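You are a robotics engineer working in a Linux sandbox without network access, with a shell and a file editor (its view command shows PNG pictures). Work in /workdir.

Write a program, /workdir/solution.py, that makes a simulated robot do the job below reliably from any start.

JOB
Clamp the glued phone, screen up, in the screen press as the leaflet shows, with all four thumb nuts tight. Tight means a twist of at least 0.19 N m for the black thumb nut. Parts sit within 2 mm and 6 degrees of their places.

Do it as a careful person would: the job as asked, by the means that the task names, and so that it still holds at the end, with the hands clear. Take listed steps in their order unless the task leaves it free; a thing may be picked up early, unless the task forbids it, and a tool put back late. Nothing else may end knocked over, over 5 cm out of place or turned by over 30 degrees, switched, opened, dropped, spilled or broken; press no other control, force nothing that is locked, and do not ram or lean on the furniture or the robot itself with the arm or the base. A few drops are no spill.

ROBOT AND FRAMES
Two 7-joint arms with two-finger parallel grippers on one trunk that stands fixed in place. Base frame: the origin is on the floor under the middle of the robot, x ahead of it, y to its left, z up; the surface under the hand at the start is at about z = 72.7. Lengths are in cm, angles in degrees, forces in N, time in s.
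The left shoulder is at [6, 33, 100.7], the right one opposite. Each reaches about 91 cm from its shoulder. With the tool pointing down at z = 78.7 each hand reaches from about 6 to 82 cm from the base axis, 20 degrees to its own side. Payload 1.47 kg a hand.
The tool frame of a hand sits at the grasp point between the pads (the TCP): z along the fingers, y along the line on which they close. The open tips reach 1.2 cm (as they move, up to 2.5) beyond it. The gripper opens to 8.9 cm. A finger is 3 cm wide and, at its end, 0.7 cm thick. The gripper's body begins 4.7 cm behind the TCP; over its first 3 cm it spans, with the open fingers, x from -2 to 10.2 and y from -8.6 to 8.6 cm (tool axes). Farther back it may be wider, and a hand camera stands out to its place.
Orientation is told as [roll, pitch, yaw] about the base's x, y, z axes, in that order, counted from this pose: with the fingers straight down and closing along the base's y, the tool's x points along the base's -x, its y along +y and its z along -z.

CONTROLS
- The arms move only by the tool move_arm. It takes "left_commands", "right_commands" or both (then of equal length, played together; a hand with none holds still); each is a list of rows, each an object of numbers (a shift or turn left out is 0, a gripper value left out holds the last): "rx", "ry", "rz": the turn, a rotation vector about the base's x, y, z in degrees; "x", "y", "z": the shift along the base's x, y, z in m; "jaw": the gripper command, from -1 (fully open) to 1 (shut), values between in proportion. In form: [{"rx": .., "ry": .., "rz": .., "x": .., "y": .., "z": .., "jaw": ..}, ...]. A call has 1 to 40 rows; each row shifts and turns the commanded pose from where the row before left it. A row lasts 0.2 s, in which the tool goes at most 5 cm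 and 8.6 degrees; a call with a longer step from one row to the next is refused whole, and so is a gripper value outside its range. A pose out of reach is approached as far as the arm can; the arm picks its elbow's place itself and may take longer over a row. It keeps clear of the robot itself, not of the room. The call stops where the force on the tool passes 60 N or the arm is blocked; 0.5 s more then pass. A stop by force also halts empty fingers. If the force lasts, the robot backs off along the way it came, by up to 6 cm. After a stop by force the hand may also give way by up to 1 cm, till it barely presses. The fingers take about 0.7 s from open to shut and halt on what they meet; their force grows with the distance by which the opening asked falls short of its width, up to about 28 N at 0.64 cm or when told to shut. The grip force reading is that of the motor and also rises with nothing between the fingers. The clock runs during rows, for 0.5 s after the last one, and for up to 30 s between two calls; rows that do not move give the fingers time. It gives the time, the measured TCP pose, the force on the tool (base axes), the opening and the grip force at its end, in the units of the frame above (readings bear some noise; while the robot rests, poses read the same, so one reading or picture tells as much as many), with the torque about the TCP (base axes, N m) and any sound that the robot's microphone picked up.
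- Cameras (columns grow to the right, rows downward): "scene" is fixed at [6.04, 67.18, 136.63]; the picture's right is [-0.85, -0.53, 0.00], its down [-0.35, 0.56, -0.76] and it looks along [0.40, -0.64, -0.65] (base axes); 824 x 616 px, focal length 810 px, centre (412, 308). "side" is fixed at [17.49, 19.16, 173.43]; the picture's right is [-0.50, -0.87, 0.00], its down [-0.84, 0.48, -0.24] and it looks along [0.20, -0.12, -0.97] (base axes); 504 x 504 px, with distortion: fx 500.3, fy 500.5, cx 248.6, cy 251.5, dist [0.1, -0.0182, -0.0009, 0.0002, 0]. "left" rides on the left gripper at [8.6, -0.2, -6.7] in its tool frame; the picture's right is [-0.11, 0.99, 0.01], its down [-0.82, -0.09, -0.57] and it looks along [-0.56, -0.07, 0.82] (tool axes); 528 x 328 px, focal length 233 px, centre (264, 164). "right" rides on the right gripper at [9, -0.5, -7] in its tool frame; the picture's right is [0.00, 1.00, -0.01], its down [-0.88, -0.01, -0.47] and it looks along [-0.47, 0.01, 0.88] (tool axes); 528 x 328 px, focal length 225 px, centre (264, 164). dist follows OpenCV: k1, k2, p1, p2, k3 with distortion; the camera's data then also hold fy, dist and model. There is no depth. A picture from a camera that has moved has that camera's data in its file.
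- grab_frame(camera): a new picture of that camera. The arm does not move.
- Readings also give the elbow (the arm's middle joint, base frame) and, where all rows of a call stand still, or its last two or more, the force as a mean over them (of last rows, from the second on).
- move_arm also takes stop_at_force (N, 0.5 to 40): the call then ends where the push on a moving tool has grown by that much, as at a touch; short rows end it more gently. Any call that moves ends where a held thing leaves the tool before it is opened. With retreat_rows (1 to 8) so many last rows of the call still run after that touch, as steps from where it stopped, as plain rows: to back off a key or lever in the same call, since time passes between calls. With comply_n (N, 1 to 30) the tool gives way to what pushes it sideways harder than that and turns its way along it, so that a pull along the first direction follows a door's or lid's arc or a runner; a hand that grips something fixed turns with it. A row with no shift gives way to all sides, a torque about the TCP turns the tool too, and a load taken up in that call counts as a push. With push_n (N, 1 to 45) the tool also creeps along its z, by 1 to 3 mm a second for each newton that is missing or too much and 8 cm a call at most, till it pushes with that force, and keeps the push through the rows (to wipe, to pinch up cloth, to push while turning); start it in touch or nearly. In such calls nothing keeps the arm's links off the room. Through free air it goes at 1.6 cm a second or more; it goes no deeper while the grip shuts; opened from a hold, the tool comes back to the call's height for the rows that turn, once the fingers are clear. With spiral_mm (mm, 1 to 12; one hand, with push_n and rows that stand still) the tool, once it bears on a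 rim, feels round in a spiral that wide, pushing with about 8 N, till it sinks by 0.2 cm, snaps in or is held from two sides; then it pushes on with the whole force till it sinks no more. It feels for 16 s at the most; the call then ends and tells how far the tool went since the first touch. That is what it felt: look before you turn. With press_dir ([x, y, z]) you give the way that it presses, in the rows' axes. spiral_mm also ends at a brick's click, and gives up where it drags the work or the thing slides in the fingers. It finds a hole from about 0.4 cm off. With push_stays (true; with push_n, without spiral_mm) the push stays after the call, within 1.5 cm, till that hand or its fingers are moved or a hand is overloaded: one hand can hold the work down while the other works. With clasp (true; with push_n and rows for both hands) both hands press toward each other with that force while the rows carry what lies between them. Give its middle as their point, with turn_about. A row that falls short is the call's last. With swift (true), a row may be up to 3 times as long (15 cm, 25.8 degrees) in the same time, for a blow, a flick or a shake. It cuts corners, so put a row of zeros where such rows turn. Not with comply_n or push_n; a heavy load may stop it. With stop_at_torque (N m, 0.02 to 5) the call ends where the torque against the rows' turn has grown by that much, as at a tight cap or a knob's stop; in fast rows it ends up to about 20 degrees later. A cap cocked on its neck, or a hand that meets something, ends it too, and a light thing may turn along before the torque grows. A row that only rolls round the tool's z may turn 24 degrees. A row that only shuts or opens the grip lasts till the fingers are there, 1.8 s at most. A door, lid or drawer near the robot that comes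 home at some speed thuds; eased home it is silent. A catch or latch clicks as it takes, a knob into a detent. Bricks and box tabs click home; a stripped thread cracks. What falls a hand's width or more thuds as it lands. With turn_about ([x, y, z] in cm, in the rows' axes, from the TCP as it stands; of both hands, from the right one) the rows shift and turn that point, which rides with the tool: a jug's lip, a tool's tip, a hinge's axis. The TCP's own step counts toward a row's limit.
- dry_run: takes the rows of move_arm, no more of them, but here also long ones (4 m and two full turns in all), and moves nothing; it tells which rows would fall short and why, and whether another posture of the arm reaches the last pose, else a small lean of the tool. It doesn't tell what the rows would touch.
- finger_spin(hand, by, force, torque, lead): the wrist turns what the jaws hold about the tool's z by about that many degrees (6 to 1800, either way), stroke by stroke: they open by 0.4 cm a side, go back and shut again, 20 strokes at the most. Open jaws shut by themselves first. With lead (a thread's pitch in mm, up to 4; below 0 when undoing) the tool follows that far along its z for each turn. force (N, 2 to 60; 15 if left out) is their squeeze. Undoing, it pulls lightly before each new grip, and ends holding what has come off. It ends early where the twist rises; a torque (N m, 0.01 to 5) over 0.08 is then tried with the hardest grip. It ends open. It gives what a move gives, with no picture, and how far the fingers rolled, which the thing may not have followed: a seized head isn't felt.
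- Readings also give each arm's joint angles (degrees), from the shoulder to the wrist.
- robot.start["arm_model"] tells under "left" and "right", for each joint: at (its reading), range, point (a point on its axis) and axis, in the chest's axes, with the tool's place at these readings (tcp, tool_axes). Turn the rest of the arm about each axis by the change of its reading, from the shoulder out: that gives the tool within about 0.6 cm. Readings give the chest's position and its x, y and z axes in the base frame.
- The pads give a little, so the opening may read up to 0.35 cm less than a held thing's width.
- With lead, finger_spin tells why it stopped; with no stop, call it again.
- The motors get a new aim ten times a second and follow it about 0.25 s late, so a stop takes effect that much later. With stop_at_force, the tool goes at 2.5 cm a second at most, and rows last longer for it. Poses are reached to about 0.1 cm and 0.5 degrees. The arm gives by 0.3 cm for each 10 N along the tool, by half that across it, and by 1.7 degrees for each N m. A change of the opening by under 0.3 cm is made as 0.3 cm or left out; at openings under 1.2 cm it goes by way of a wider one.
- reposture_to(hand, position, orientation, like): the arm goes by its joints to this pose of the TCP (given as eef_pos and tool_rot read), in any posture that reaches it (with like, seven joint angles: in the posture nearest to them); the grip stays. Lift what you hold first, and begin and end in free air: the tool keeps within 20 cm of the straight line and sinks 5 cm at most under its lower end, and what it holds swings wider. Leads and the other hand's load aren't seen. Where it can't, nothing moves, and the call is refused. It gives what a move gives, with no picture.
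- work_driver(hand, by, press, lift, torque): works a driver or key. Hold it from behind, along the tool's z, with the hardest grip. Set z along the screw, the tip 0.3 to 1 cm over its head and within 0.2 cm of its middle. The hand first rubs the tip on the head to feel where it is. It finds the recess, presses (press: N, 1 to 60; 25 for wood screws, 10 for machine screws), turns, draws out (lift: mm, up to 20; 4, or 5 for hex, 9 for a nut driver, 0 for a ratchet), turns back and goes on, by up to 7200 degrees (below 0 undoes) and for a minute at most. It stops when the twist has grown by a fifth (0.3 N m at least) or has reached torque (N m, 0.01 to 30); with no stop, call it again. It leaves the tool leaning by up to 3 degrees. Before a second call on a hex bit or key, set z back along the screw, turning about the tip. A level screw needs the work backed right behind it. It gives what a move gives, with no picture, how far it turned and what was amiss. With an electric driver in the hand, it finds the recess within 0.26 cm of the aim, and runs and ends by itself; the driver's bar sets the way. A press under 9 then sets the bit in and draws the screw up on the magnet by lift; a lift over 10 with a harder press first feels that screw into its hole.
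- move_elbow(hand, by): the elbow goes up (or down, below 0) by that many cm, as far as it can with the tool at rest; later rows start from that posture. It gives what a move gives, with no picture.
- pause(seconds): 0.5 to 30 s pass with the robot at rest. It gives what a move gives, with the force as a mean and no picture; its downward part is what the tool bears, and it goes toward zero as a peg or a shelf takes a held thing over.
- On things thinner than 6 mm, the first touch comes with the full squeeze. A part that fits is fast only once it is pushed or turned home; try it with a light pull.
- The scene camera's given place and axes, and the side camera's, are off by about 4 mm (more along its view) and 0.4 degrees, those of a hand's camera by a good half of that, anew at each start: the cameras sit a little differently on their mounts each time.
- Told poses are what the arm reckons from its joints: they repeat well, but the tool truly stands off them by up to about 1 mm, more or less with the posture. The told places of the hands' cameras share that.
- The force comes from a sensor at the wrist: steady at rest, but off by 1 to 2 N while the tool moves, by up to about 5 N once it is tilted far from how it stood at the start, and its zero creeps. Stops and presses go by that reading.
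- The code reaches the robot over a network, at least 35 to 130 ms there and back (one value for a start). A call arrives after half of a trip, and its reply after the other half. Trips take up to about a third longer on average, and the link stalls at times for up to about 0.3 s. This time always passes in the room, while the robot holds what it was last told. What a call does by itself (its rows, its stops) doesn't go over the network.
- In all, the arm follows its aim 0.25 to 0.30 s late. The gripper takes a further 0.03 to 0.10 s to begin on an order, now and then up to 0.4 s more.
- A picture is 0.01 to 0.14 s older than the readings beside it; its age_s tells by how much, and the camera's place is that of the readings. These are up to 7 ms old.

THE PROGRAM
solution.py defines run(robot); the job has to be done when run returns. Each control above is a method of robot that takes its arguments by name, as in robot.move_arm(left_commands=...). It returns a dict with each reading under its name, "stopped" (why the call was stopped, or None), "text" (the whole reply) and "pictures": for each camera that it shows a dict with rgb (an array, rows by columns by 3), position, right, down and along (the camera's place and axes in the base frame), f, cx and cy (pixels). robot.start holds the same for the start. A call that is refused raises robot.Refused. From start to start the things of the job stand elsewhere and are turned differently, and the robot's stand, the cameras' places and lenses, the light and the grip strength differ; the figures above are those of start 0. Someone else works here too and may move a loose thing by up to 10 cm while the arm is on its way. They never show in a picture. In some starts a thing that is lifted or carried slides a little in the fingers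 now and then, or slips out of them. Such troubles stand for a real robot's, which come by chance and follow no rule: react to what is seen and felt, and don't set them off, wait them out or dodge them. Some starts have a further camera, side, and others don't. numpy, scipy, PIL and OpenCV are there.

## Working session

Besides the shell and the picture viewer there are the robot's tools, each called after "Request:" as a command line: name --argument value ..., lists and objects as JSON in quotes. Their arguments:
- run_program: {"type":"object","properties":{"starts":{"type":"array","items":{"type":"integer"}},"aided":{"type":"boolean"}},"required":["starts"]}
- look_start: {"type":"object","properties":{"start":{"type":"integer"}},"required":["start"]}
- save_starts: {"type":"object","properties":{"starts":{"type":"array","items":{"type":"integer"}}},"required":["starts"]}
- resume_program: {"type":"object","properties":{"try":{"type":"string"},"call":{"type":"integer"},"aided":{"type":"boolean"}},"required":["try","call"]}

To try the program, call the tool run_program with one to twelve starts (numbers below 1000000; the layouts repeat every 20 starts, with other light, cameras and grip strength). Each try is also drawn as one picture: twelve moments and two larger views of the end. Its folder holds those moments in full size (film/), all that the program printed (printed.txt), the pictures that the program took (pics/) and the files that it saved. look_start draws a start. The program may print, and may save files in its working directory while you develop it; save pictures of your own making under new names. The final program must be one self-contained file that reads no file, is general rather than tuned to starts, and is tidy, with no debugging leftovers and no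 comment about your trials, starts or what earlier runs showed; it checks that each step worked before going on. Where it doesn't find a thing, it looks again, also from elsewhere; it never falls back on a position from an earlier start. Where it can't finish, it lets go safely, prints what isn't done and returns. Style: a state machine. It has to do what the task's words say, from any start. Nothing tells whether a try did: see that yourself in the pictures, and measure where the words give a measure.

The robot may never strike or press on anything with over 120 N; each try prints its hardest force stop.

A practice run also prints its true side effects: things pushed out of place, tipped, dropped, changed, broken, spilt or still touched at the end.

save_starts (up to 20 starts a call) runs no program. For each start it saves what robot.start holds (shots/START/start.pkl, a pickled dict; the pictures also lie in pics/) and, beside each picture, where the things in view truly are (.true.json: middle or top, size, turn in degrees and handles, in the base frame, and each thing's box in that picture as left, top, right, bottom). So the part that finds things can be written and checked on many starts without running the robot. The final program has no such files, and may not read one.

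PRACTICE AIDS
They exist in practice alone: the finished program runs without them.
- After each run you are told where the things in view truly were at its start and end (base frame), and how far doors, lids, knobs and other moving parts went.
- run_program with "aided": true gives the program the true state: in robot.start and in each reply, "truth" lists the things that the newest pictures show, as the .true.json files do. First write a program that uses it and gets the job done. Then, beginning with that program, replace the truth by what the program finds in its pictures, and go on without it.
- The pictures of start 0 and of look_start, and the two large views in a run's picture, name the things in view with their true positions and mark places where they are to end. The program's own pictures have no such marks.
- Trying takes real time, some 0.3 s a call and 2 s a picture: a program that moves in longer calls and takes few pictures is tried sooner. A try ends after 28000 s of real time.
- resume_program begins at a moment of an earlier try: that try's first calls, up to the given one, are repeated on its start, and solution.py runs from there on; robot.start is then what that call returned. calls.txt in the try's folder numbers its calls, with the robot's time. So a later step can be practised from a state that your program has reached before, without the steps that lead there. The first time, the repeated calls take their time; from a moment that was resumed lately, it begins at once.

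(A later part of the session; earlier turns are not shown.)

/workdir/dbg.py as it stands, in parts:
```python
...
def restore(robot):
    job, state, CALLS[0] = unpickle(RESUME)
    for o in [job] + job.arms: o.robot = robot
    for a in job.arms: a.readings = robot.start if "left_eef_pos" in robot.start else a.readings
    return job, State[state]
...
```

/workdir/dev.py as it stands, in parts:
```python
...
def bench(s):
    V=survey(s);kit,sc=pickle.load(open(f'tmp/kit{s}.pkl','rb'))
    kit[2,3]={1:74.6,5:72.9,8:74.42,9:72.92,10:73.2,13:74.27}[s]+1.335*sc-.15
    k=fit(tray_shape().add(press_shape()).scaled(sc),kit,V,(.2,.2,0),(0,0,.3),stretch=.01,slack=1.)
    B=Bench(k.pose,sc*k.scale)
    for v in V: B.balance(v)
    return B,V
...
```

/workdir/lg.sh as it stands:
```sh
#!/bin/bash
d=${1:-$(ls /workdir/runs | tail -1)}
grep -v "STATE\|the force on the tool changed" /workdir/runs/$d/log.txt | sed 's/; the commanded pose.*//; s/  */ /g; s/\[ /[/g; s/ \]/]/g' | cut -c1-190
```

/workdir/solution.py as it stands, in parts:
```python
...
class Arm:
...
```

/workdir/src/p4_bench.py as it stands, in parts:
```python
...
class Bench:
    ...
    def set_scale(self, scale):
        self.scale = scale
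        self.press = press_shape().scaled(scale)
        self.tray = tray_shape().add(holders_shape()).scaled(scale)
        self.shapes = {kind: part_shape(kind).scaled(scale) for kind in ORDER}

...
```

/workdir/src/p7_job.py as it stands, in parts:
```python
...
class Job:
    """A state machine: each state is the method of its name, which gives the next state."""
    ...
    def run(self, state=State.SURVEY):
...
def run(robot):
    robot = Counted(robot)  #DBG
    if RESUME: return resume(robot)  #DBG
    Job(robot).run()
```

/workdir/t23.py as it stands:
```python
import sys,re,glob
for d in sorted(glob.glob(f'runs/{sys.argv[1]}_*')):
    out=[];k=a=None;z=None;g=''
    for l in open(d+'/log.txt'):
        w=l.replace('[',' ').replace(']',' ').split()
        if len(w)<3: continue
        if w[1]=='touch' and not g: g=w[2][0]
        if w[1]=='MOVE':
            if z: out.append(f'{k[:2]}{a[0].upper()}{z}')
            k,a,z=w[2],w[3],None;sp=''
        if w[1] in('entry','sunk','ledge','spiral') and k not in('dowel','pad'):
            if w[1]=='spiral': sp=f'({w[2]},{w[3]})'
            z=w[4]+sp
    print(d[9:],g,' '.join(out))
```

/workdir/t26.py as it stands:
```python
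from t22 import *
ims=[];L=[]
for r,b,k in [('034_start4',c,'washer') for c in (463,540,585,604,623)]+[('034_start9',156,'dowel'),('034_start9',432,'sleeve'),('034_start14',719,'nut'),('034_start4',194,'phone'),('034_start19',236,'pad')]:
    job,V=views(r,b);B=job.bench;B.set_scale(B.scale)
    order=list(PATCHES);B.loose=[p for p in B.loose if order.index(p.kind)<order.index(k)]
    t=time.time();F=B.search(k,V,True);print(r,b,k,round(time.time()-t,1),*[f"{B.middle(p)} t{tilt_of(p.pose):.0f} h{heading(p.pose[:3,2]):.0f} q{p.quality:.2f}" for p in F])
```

```bash
cd /workdir && sed -n 272,296p src/p7_job.py && cat t22.py t19.py && cat >> dev.py <<'E'
Arm.offset=np.zeros(3); Arm.lost=False
E
cat >> dbg.py <<'E'
def resume(robot):
    job, state = restore(robot)
    job.bench.set_scale(job.bench.scale); vars(job.bench).setdefault('base', job.bench.kit)
    fresh = Job(robot)
    for k, v in vars(fresh).items(): vars(job).setdefault(k, v)
    for a, b in zip(job.arms, fresh.arms):
        for k, v in vars(b).items(): vars(a).setdefault(k, v)
    job.state = state
    job.run()
E
time python t26.py
```

```text
        return max(twists)

    def shows(self, part, height=0.0, leeway=0.25):
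        """Whether a picture, from here or else from aside, shows a part so high over its seat."""
        bench, kind, start = self.bench, part.kind, self.arm.pose
        if np.linalg.norm((start - part.pose)[:2, 3]) > 4:
            arm, start = Planner(bench, self.arms, kind).touch(place_of(part.pose) + 5 * Z, self.arm)
            self.use(arm)
        for way in (0 * X, -4 * X + 3 * Y, -4 * X - 3 * Y):
            self.travel(shifted(way) @ start)
            if kind not in ROUND:
                self.arm.set_width(FULL_OPEN)
            view = self.look()
            if not self.sight_press(view, part.pose, part):
                continue
            seat = shifted(Z * height) @ bench.seat(kind, part.seat)
            doubt = dict(nut=(0.03, 0.03, 0.3), pad=(0.4, 0.3, 0)).get(kind, (0.2, 0.2, 0))
            found = fit(bench.shapes[kind], seat, [view], doubt, 1.0, kind)
            log("check", kind, place_of(found.pose) - place_of(seat), turn_between(seat, found.pose), found.score, self.arm.readings["t"])  #DBG
            if found.score > (0.78 if kind == "pad" else 0.62) and distance(found.pose, seat) < leeway:
                return True
        return False

    # ------------------------------------------------------------ states

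from dev import *
def views(r,b):
    job=ckpt(r,b);F=[int(f[-8:-4]) for f in sorted(glob.glob(f'runs/{r}/v*.pkl'))]
    a=max(int(os.path.basename(f)[1:5]) for f in glob.glob(f'runs/{r}/c*SEARCH.pkl') if int(os.path.basename(f)[1:5])<b)
    return job,[viewat(job,r,c) for c in F if a<c<=b]
CASES=[('034_start1',942,'nut',[62.6,-39.55,75.28]),('034_start12',416,'sleeve',[42.58,27.18,73.62]),('034_start13',49,'washer',[40.01,-29.21,75.16]),('034_start19',236,'pad',[65.91,18.65,73.74]),('034_start9',49,'dowel',[38.48,-15.4,73.42]),('034_start4',585,'washer',[62.4,-23.6,73.85]),('034_start7',150,'plate',[45.3,-27.46,74.79]),('034_start7',131,'sleeve',[31.4,39.6,74.58])]
if __name__=='__main__':
  ims=[];L=[]
  for r,b,k,c in CASES:
    job,V=views(r,b);B=job.bench;c=np.array(c)
    W=sorted([v for v in V if (np.abs(v.project(c[None])[0]-v.centre)<v.centre).all()],key=lambda v:np.linalg.norm(place_of(v.pose)-c))
    g=Part(k,level(c-Z*HEIGHTS[k]/2*B.scale,yaw_of(B.kit)));m=B.measure(g,B.blind(k,V))
    print(r,k,len(V),len(W),[bool(v.sees(c[None])[0]) for v in W],m.detail,m.quality,B.middle(m))
    for v in (W+W[:1]*3)[:3]: ims.append(zoom(v,[],c,half=30 if k in ROUND else 100,k=4 if k in ROUND else 1.2));L.append(r[9:]+k)
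  montage(ims,'tmp/m.png',6,1.0,L)
# regression of the close measurement on all first pick pictures
from dev import *
import collections
from multiprocessing import Pool
def one(f):
    r=f.split('/')[1];c=int(os.path.basename(f)[1:5]);job=unpickle(f)[0];B=job.bench;B.set_scale(B.scale);p=job.move.part
    cs=[k for k in range(c+1,c+6) if os.path.exists(f'runs/{r}/v{k:04d}.pkl')][:2]
    V=B.blind(p.kind,[viewat(job,r,k) for k in cs[:1]]);rng=np.random.default_rng(c);out=[]
    for k in range(6):
        g=Part(p.kind,shifted([*rng.normal(size=2)*.2,0])@p.pose)
        s=B.measure(g,V,2.0);out.append([*(B.middle(s)-B.middle(p)),s.quality,*s.detail])
    return p.kind,r,c,np.array(out)
R=Pool(8).map(one,sorted(glob.glob(f'runs/{sys.argv[1]}*/c*PICK.pkl')))
for k in ORDER:
    A=[x for x in R if x[0]==k]
    if not A: continue
    q=np.vstack([x[3] for x in A]);print(k,len(A),'quality pct',np.percentile(q[:,3],[0,5,25,50]),'edge',np.percentile(q[:,4],[0,5,50]),'colour',np.percentile(q[:,5],[0,5,50]))
    for x in A:
        if x[3][:,3].min()<.5 or np.ptp(x[3][:,:3],axis=0).max()>.15: print('   ',x[1],x[2],x[3][:,3],np.ptp(x[3][:,:3],axis=0))
034_start4 463 washer 13.9 [ 62.44 -23.53  73.97] t49 h-31 q0.94 [ 60.85 -17.07  74.03] t0 h0 q0.93 [ 62.49 -29.18  74.07] t12 h-72 q0.92 [ 60.09 -10.89  74.14] t11 h11 q0.89
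034_start4 540 washer 12.8 [ 62.43 -23.53  73.96] t49 h-31 q0.95 [60.33  4.58 77.54] t14 h164 q0.87 [ 60.03 -10.93  74.15] t13 h37 q0.87 [61.62 -4.83 77.59] t17 h141 q0.83 [71.7   5.93 76.5 ] t51 h-179 q0.51
034_start4 585 washer 12.0 [ 62.44 -23.54  73.96] t48 h-31 q0.92 [71.75  5.94 77.44] t9 h-114 q0.88 [60.35  4.55 77.67] t22 h-146 q0.85 [61.64 -4.84 77.5 ] t12 h163 q0.82 [74.14  5.16 77.37] t98 h10 q0.51
034_start4 604 washer 12.0 [ 62.43 -23.56  73.97] t49 h-32 q0.92 [61.62 -4.81 77.41] t7 h-134 q0.69 [60.33  4.62 77.48] t11 h68 q0.58
034_start4 623 washer 11.6 [ 62.47 -23.55  73.97] t49 h-31 q0.94 [71.79  5.89 77.44] t9 h-3 q0.85 [61.62 -4.87 77.59] t17 h-65 q0.84 [60.33  4.54 77.51] t12 h101 q0.83
034_start9 156 dowel 6.8 [59.09 -2.77 74.63] t84 h69 q0.87 [23.25 38.24 73.51] t72 h87 q0.55 [46.11 -3.83 75.42] t7 h78 q0.52
034_start9 432 sleeve 4.8 [62.16 22.27 72.94] t91 h9 q0.89 [58.88 -6.22 75.03] t0 h0 q0.61 [46.64  0.69 75.03] t0 h0 q0.58 [57.3   2.59 75.03] t0 h0 q0.55
034_start14 719 nut 12.6 [60.1   6.2  79.21] t1 h-176 q0.92 [47.53  4.67 74.32] t11 h172 q0.90 [57.98 -2.55 79.19] t3 h150 q0.90 [ 42.88 -30.79  74.19] t0 h0 q0.82
034_start4 194 phone 13.9 [67.15 21.55 74.46] t4 h120 q0.84 [67.27 31.69 73.22] t18 h-84 q0.51
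034_start19 236 pad 11.9 [65.88 18.55 73.86] t2 h-65 q0.76 [ 69.05 -10.75  74.45] t1 h-171 q0.67
real	1m53.309s
user	2m11.507s
sys	0m0.598s
```

```bash
cd /workdir && grep -h "wring\|CRACK" runs/034_*/log.txt | cut -c1-170 | head -70; grep -c CRACK runs/034_*/log.txt
```

```text
[753] wring -4.3 [0.36] [3.2 0.1 1.7]
[812] wring -4.7 [0.3] [0.2 1.  1.9]
[919] wring -7.35 [0.16 0.29] [3.3 2.  1.3]
[1075] wring -4.6 [0.39] [0.9 0.4 2.3]
[1084] wring -4.55 [0.45] [1.9 0.  1.1]
[1094] wring -13.0 [0.11 0.18 0.21 0.38] [1.  0.7 1.3]
[1101] wring -4.1 [0.39] [0.5 0.4 2. ]
[649] wring -14.3 [0.21 0.12 0.22 0.22 0.28] [1.1 0.5 0.1]
[710] wring -19.5 [ 0.14  0.18  0.12 -0.09  0.3 ] [1.3 0.  0.4]
[766] wring -10.3 [0.24 0.21 0.21 0.32] [0.1 0.  1.5]
[828] wring -15.501 [0.2  0.03 0.23 0.23 0.35] [3.6 1.  0.1]
[837] wring -4.1 [0.39] [-0.5 -1.3  2.3]
[850] wring -25.0 [0.23 0.13 0.27 0.1  0.15 0.07 0.32] [-2.   1.8  0.5]
[857] wring -4.2 [0.34] [2.8 1.8 0.2]
[702] wring -46.599 [0.14 0.18 0.21 0.23 0.23 0.25 0.26 0.22 0.19 0.21 0.22 0.22 0.15 0.04 0.13 0.14 0.11] [-1.  -3.9  0.3]
[722] wring -44.799 [ 0.02 -0.06  0.14  0.25  0.27  0.26  0.24  0.19  0.22  0.2   0.21  0.2   0.22  0.24  0.2   0.2   0.14] [-0.5 -3.5 -0.1]
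[799] wring -44.3 [ 0.13  0.09  0.05 -0.03 -0.05  0.17  0.14  0.25  0.21  0.24  0.25  0.24  0.21] [-0.3 -4.2  2.1]
[815] wring -44.699 [ 0.25  0.18  0.2   0.2   0.17  0.08  0.07  0.04 -0.09 -0.07  0.25  0.26  0.24] [-0.3 -1.6  1.1]
[899] wring -45.1 [ 0.18  0.2   0.17  0.26  0.28  0.23  0.24  0.23  0.16  0.19  0.19  0.2   0.12  0.2   0.14  0.11 -0.01] [ 0.1 -1.6  0.6]
[917] wring -45.5 [-0.02 -0.05  0.16  0.26  0.25  0.18  0.23  0.21  0.19  0.19  0.2   0.1   0.19  0.13  0.11] [-0.2 -3.3  0.3]
[996] wring -38.7 [ 0.23  0.23  0.19  0.17  0.15  0.09  0.06 -0.01 -0.05  0.27  0.29] [ 0.5 -0.1  0.3]
[1021] wring -46.6 [ 0.04 -0.02  0.1   0.23  0.24  0.19  0.2   0.22  0.21  0.19  0.15  0.14  0.18  0.14  0.1 ] [0.8 2.4 0.3]
[1039] wring -48.2 [ 0.02 -0.02 -0.01  0.27  0.23  0.23  0.23  0.21  0.21  0.17  0.19  0.11  0.19  0.1   0.09] [2.2 3.2 0.2]
[1059] wring -46.1 [ 0.23  0.24  0.18  0.2   0.17  0.17  0.12  0.09  0.03 -0.02 -0.1   0.24  0.18  0.18] [1.9 0.4 0.3]
[1076] wring -45.8 [ 0.23  0.22  0.21  0.16  0.19  0.16  0.16  0.14  0.09  0.01 -0.05  0.13  0.28  0.3 ] [ 0.  -0.8  0.9]
[1097] wring -46.5 [-0.   -0.07 -0.1   0.22  0.25  0.25  0.26  0.26  0.23  0.22  0.23  0.19  0.08  0.14  0.16] [1.  2.3 0.3]
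[1114] wring -45.899 [ 0.06 -0.01 -0.14  0.15  0.21  0.24  0.19  0.21  0.17  0.21  0.13  0.13  0.18  0.16] [2.  2.9 0.2]
[560] wring -14.199 [0.25 0.24 0.14 0.2  0.38] [0.8 2.7 0.1]
[638] wring -28.5 [ 0.18  0.14  0.07  0.22 -0.16  0.24  0.25  0.19  0.28] [-0.9 -1.6 -0.3]
[707] wring -24.2 [0.24 0.12 0.05 0.05 0.2  0.23 0.4 ] [ 0.5  0.9 -0.1]
[775] wring -14.899 [0.13 0.11 0.21 0.38] [ 1.8 -1.1  0.5]
[791] wring -25.3 [0.17 0.19 0.25 0.2  0.04 0.04 0.24 0.28] [1.3 0.  0.2]
[798] wring -4.5 [0.34] [ 1.3 -1.9  0.1]
[808] wring -13.6 [0.19 0.19 0.08 0.29] [ 3.6 -1.2  0. ]
[599] wring -15.6 [0.14 0.19 0.18 0.17 0.29] [1.2 0.8 0.1]
[677] wring -44.7 [ 0.2   0.16  0.17  0.14  0.11  0.05 -0.03 -0.01 -0.    0.18  0.18  0.25] [ 0.4 -3.   0. ]
[692] wring -46.499 [ 0.16  0.18  0.22  0.17  0.12  0.11  0.07  0.04  0.   -0.09  0.16  0.26] [-1.2 -2.7  0.6]
[799] wring -48.599 [0.04 0.17 0.19 0.15 0.2  0.2  0.21 0.21 0.19 0.18 0.18 0.15 0.16 0.12 0.08 0.05] [-1.7 -4.   0.5]
[816] wring -45.799 [ 0.03 -0.04 -0.06  0.25  0.21  0.2   0.21  0.18  0.21  0.16  0.18  0.13  0.11  0.05] [-2.1 -3.3  0. ]
[834] wring -48.3 [ 0.01  0.01 -0.09  0.26  0.25  0.25  0.19  0.21  0.22  0.16  0.19  0.15  0.15  0.1   0.07] [-1.  -0.8 -0.2]
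[944] wring -48.534 [-0.04 -0.1   0.21  0.22  0.17  0.13  0.13  0.08  0.1   0.05 -0.01 -0.02] [ 1.   0.4 -0.9]
[960] wring -44.866 [ 0.03 -0.14  0.25  0.22  0.2   0.16  0.13  0.17  0.17  0.2   0.08  0.09  0.02] [ 0.4  1.2 -0.4]
[983] wring -49.099 [-0.06 -0.1   0.19  0.26  0.19  0.21  0.23  0.16  0.14  0.17  0.11  0.08  0.03 -0.05] [ 1.2 -0.6 -0.6]
[989] wring -14.601 [-0.04 -0.07  0.28] [ 4.1 -0.9 -0.5]
[1008] wring -46.8 [ 0.23  0.22  0.17  0.19  0.19  0.16  0.08  0.11 -0.02  0.01 -0.09  0.14  0.23] [ 0.1 -1.6  0.1]
[1024] wring -46.3 [ 0.23  0.22  0.23  0.21  0.17  0.14  0.12  0.14  0.05  0.01 -0.06 -0.06  0.22] [ 0.8 -3.3  0.5]
[1043] wring -47.701 [ 0.08  0.02 -0.12  0.05  0.19  0.25  0.23  0.15  0.18  0.18  0.12  0.11  0.06] [ 0.1 -3.7  0.6]
[1059] wring -45.6 [ 0.06  0.02 -0.1  -0.13  0.28  0.14  0.23  0.21  0.21  0.22  0.12  0.15  0.14] [ 1.1 -0.6 -0.1]
[665] wring -15.8 [-0.01  0.25  0.18  0.2   0.36] [1.4 2.9 0.4]
[742] wring -23.9 [0.13 0.11 0.17 0.27 0.22 0.21 0.18 0.34] [-2.2 -1.   2.7]
[817] wring -19.301 [ 0.11  0.16 -0.03  0.18  0.3 ] [0.1 0.2 1.3]
[891] wring -20.9 [ 0.1   0.26  0.05 -0.08  0.38] [-0.3  0.4  1.2]
[901] wring -9.5 [0.06 0.42] [-0.4  1.1  1.1]
[908] wring -4.5 [0.3] [-0.9 -0.7  2. ]
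[921] wring -20.5 [0.28 0.24 0.19 0.16 0.08 0.25 0.35] [-2.4 -1.1  3.6]
[621] wring -14.5 [ 0.23 -0.01  0.16  0.37] [ 0.3  0.9 -0.3]
[682] wring -9.9 [0.04 0.31] [-1.4 -2.6  0. ]
[769] wring -9.666 [0.07 0.33] [ 0.5 -2.9 -0.6]
[866] wring -11.198 [0.05 0.28 0.38] [-4.  -2.5  0.3]
[875] wring -4.234 [0.51] [ 1.  -0.7 -0.5]
[883] wring -9.1 [0.1 0.5] [ 1.   2.5 -0.4]
[891] wring -6.1 [0.24 0.4 ] [-3.   3.8  0. ]
[668] wring -4.7 [0.33] [ 0.2  0.3 -0.1]
[748] wring -40.299 [ 0.18  0.23  0.16  0.22  0.17  0.14  0.07 -0.02  0.02 -0.11  0.29] [-1.3 -0.6  0.5]
[816] wring -28.3 [ 0.09 -0.09  0.08  0.04  0.21  0.22  0.29] [-0.4 -0.3  0.4]
[880] wring -11.4 [0.24 0.28 0.17 0.37] [ 0.9  0.7 -0.1]
[896] wring -30.0 [ 0.24  0.15  0.2   0.14  0.07  0.04 -0.07  0.32] [0.  1.9 0.2]
[903] wring -4.6 [0.38] [0.8 0.5 0. ]
[910] wring -4.6 [0.43] [-1.3  2.5  0.1]
[602] wring -12.1 [0.23 0.13 0.2  0.39] [-0.4 -0.4  1.2]
runs/034_start1/log.txt:0
runs/034_start10/log.txt:0
runs/034_start12/log.txt:0
runs/034_start13/log.txt:0
runs/034_start14/log.txt:0
runs/034_start16/log.txt:0
runs/034_start19/log.txt:0
runs/034_start4/log.txt:0
runs/034_start5/log.txt:0
runs/034_start7/log.txt:0
runs/034_start8/log.txt:0
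runs/034_start9/log.txt:0
```

```bash
cd /workdir && cat t31.py && python t31.py 034 | cut -c1-260; python t23.py 034 | cut -c1-400
```

```text
import sys,glob
for d in sorted(glob.glob(f'runs/{sys.argv[1]}_*')):
    out='';k=None
    for l in open(d+'/log.txt'):
        w=l.replace('[',' ').replace(']',' ').split()
        if len(w)<2: continue
        if w[1]=='MOVE':
            k=w[2]
            if k=='dowel': out+=f'\n   {w[3][0]} lean{w[-3]} {w[-1]}:'
        if k!='dowel': continue
        if w[1] in('first','entry','spiral'): out+=f' {w[1][0]}{w[4]}'
        if w[1]=='touch': out+=f' T{w[2][0]}{w[5]}'
        if w[1] in('SLID','SETBACK','pinch'): out+=' '+w[1]
        if w[1]=='pushed': out+=f' P({w[2]},{w[5]})'
    print(d[9:],out)
start1 
   l lean0. 1: SLID f0.46 e0.45 Tl0.89 Tl-1.03 SETBACK
   r lean30. 0: f0.79 e0.75 s0.23 Tr0.32 Tr0.01 pinch pinch
   r lean62. None: SETBACK
   r lean62. None: SETBACK
   r lean62. None:
   r lean0. 1: f0.59 e0.01 Tr0.01 pinch pinch
start10 
   r lean0. 1: f0.8 e0.75 s0.53 Tr0.46 Tr0.13 pinch pinch
   r lean0. 0: f0.82 e0.77 s0.42 Tr0.37 Tr0.05 pinch pinch
start12 
   r lean0. 1: e0.06 Tr-0.09 pinch pinch
   r lean10. 0: SLID f0.69 e-0.01 Tr-0.02 pinch pinch
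start13 
   r lean0. 1: f0.77 e0.57 Tr0.58 Tr0.02 pinch pinch
   r lean0. 0: f0.81 e0.61 Tr0.59 Tr0.04 pinch pinch
start14 
   l lean0. 1: f0.77 e0.67 s0.25 Tl0.4 Tl-0.01 pinch pinch
   l lean10. 0: f0.75 e0.71 s0.06 Tl0.25 Tl-0.1 pinch pinch
start16 
   l lean0. 1: f0.37 e0.04 Tl0.02 pinch pinch
   l lean0. 0: f0.76 e0.74 s0.52 Tl0.48 Tl0.07 pinch pinch
start19 
   r lean0. 1: f0.73 e0.34 Tr0.3 Tr0.06 pinch pinch
   r lean10. 0: e0.03 Tr-0.01 pinch pinch
start4 
   r lean0. 1: f0.81 e0.78 s0.49 Tr0.36 Tr-0.1 pinch pinch
   l lean10. 0: e0.05 Tl-0.07 pinch pinch
start5 
   r lean0. 1: f0.76 e0.56 Tr0.52 Tr0. pinch pinch
   r lean62. None:
   r lean0. 0: f0.73 e0.54 Tr0.54 Tr0.02 pinch pinch
start7 
   r lean0. 1: f0.8 e0.72 s0.31 Tr0.39 Tr0.05 pinch pinch
   l lean10. 0: SETBACK SETBACK SETBACK SETBACK
start8 
   l lean0. 1: f0.85 e0.84 s0.04 Tr0. pinch pinch
   r lean62. None: SLID
   r lean0. 0: f0.84 e-0. Tr-0.02 pinch pinch
start9 
   r lean0. 1: f0.78 e0.56 Tr0.52 Tr-0. pinch pinch SETBACK
   r lean0. 0: SLID f0.51 e0.52 Tr-0.96 SETBACK
   l lean62. None:
   r lean0. 0: f0.75 e0.73 s0.14 Tr0.28 Tr0.03 pinch pinch
start1 r moL-0.12 phL0.05 slL0.03 slR-0.(0.04,0.04) slR0.02(0.03,-0.02) slL0.04 plR0.03 waR0.08(0.01,-0.12) waR0.09(-0.28,-0.25) waR0.05(-0.05,0.03) waR0.04(0.04,-0.01) nuR0.77(-0.01,0.13) nuR0.8(-0.04,-0.04) nuR0.83(0.03,-0.24)
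start10 r moR0.02 phL0.05 slL0.05 slR0.05 slL0.03 slR0.06 plR0.03 waR1.65 waR0.01 waR0.06 waR0.02 waR0.02 nuR0.62 nuR0.63(0.,0.24) nuR0.63
start12 l moR-0.11 phL-0.04(0.13,-0.01) slL0.02 slL0.02 slR0.05 slL0.07 plR0.06 waR-0.08 waR-0.02 waR-0.02 waR-0.03 nuR0.8 nuR0.73 nuR0.84
start13 l moR-0.03 phL0.09 slL0.06 slL0.03 slL0.03 slR0.12(0.02,-0.27) plR-0.02 waR0.04 waR-0. waR-0. waR0.04 nuR0.98 nuR0.75(-0.45,-0.53) nuR0.89(0.08,0.22)
start14 l moL0.01 phL0.07 slL0.04 slL0. slR0.05 slL0.04 plR0.03 waR0.01(0.01,0.04) waR-0.02 waR-0.01 waL0.01 nuR0.75 nuR0.76 nuR0.81
start16 l moL0.02 phL0.09(0.15,0.18) slL0.03(-0.91,-0.17) slL0. slL0.01 slL0. plR0.03 waR0.06 waR0.09 waR0.02 waR0.03 nuR0.83 nuR0.79 nuR0.83(0.12,0.22)
start19 r moR-0.16 phR0.07 slL-0.01 slR0.04 slR0.02 slL0.07 plR0.01 waR0. waR-0.03 waR-0.01 waR0. nuR0.69 nuR0.64 nuR0.61(-0.07,-0.03)
start4 l moL-0.09 phL0.08 slL0.02 slL0.04 slL0.05 slL0.04 plR-0.02 waR0.01 waR0.01(0.23,0.27)
start5 r moR-0.04 phR0.08 slR0.03 slR-0.22 slR0.03 slR0.03 plR0.1 waR-0.02 waR-0. waR-0.01 waR-0.07(-0.08,0.13) nuR0.82 nuR0.8(0.1,0.17) nuR0.79
start7 l 
start8 r moR-0.02 phR0.06 slL0.05 slR-0. slR0.02 slR0.17 plR0.05 waR0.03 waR0.05 waR0.02 waR0.06 nuR0.8 nuR0.81(-0.16,-0.16) nuR0.83
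start9 l moL-0.05 phL0.07 slL0.05 slL0.03 slL0.07
```

```bash
cd /workdir && cat t32.py; grep -h -B1 "SLID" runs/03[2-4]_*/log.txt | grep held | sed 's/  */ /g; s/\[ /[/g; s/ \]/]/g' | cut -c1-200
```

```text
from dev import *
import dev
ims=[];L=[]
for d in sorted(glob.glob('runs/03[124]*')):
    lines=open(d+'/log.txt').read().split('\n');r=d[5:]
    for i,l in enumerate(lines):
        if 'SLID' in l:
            c=int(l[1:].split(']')[0]);job=ckpt(r,c-1);k=job.move.part.kind;vars(job.bench).setdefault('base',job.bench.kit)
            print(r,k,lines[i-1]);
            for m in [m for m in lines[i-9:i] if '] grip' in m or '] down' in m]+[m for m in lines[i+1:i+12] if any(t in m for t in('held','entry','spiral','sunk','first'))][:4]: print('       ',' '.join(m.split())[:120])
            v=viewat(job,r,c);g=job.arm.pose@job.held;dev.log=lambda *a:0;job.sight_held(v);S=job.bench.shapes[k]
            h=36 if k in ROUND else 120
            ims.append(zoom(v,[(S,g),(S,job.arm.pose@job.held)],carry(g,S.middle),h,390/2/h));L.append(f'{r} {c}')
montage(ims,'tmp/m.png',4,1.0,L)
[205] held [0. 0.01 0.02] [0.26 -0.45 -0.17] 0.567 [-0.02 -0.01 -0.06] [-0.11 -1.28 -0.05] 0.788
[413] held [-0.05 -0.01 -0.08] [0.68 -2.11 0.19] 0.741 [-0.29 0. -0.25] [0.65 -2.23 0.18] 0.939
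[64] held [-0.01 -0. -0.01] [0. -0.04 0.] 0.805 [-0.03 -0.01 -0.06] [0.05 -1.76 -0.] 0.931
[304] held [-0.01 -0.03 -0.08] [-0. 0.1 0.01] 0.505 [0.62 0. -0.66] [-0.23 -0.65 -0.18] 0.803
[490] held [0.02 -0.06 0.02] [0.05 0.02 -0.] 0.504 [0.27 -0.04 0.21] [-0.01 0.36 -0.06] 0.944
[61] held [0.01 -0.08 0.03] [0.13 -0.03 -0.] 0.622 [-0.16 -0.04 -0.1] [0.1 3.55 0.03] 0.845
[442] held [-0.02 0.03 -0.01] [-0.05 0.02 -0.01] 0.5 [-0.49 -0.01 0.13] [-0.09 -2.48 0.03] 0.921
[126] held [0. 0.03 0.02] [-0.09 -0.12 -0.] 0.799 [-0.08 -0.05 0.11] [-0.03 -0.28 -0.08] 0.94
[106] held [0.02 0.01 0.01] [-0.04 -0.04 -0.06] 0.698 [-0.04 -0.05 0.52] [0.11 5.36 -0.23] 0.913
[123] held [-0.08 0.06 -0.07] [0.09 -0.09 -0.] 0.773 [0.04 0.05 -0.18] [0.16 5.12 -0.07] 0.921
```

```bash
cd /workdir && for s in 1 9; do ./lg.sh 034_start$s | grep -B6 -A8 SLID | head -22; echo; done
```

```text
[51] MOVE dowel left 0.296 relays 0 [52.67 -2.19 75.22] yaw/lean [145. 0. 115. 0.] seat 1
[53] seen [-0.23 0.05 0.01] 0.0 [0.92 0.82] [0. -0. -0.] 0.86
[55] seen [-0.04 0.01 0.06] 0.0 [0.89 0.82] [-0.02 0. 0.06] 0.875
[57] down [-0.02 0.02 -0.04]
[58] grip 0.033 27.5 [0.5 -0.3 0.3]
[61] held [0.01 -0.08 0.03] [0.13 -0.03 -0.] 0.622 [-0.16 -0.04 -0.1] [0.1 3.55 0.03] 0.845
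[61] SLID
[61] press [0. -0.14 0.] [-0.07 0.17 -0.18] 0.9 1040
[64] held [0. 0.03 -0.] [0.1 -0.01 -0.02] 0.817 [0.11 0.02 -0.13] [0.2 -1.73 -0.03] 0.837
[64] press [-0.02 -0.03 0.] [-0.06 0.1 0.1] 0.894 1025
[73] first [-0.01 -0.07 0.46] [0.08 -0.07 -0.] depth 0.91 [-1. 0.5 3.6] 138.5
[74] entry [0.08 -0.15 0.45] [-0.05 -0.24 -0.01] depth 0.91 [-1.9 0.6 8.5] 141.5
[80] touch left [0.03 -0.02 0.89] -220.0 0.0
[81] stop: stopped in row 9 (left hand): the force on the tool passed its limit at 135 N (the readings are from after the stop)
[87] touch left [0.02 -0.01 -1.03] -220.0 0.0

[113] MOVE dowel right 0.337 relays 0 [38.48 -15.4 73.42] yaw/lean [205. 0. 250. 0.] seat 0
[115] seen [-0.32 0.14 0.02] 0.0 [0.93 0.84] [0. 0. 0.01] 0.865
[117] seen [-0.04 -0.01 0.08] 0.0 [0.9 0.84] [-0.14 -0.06 -0.15] 0.826
[119] down [0.03 -0.01 -0.03]
[120] grip 0.008 28.3 [0.2 -0.7 0.1]
[123] held [-0.08 0.06 -0.07] [0.09 -0.09 -0.] 0.773 [0.04 0.05 -0.18] [0.16 5.12 -0.07] 0.921
[123] SLID
[123] press [-0.22 -0.01 0.] [0.41 -0.74 0.07] 0.795 895
[126] held [-0.04 0.01 -0.03] [0.16 -0.04 -0.01] 0.849 [-0.07 0.01 -0.01] [0.25 0.2 -0.07] 0.849
[126] press [0.11 0.08 0.] [0.17 -0.16 -0.03] 0.848 1195
[130] first [0.02 0.06 0.51] [0. -0.04 0.] depth 0.856 [-0.5 -1. 2.6] 274.3
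[131] entry [0.12 0.13 0.52] [0.12 -0.29 -0.08] depth 0.856 [-1.4 -2. 9.5] 277.4
[137] touch right [0.02 0.06 -0.96] -140.0 0.0
[137] SETBACK the dowel is not home 
[156] again [0.12 -0.06 0.] -0.054 0.809 0
```

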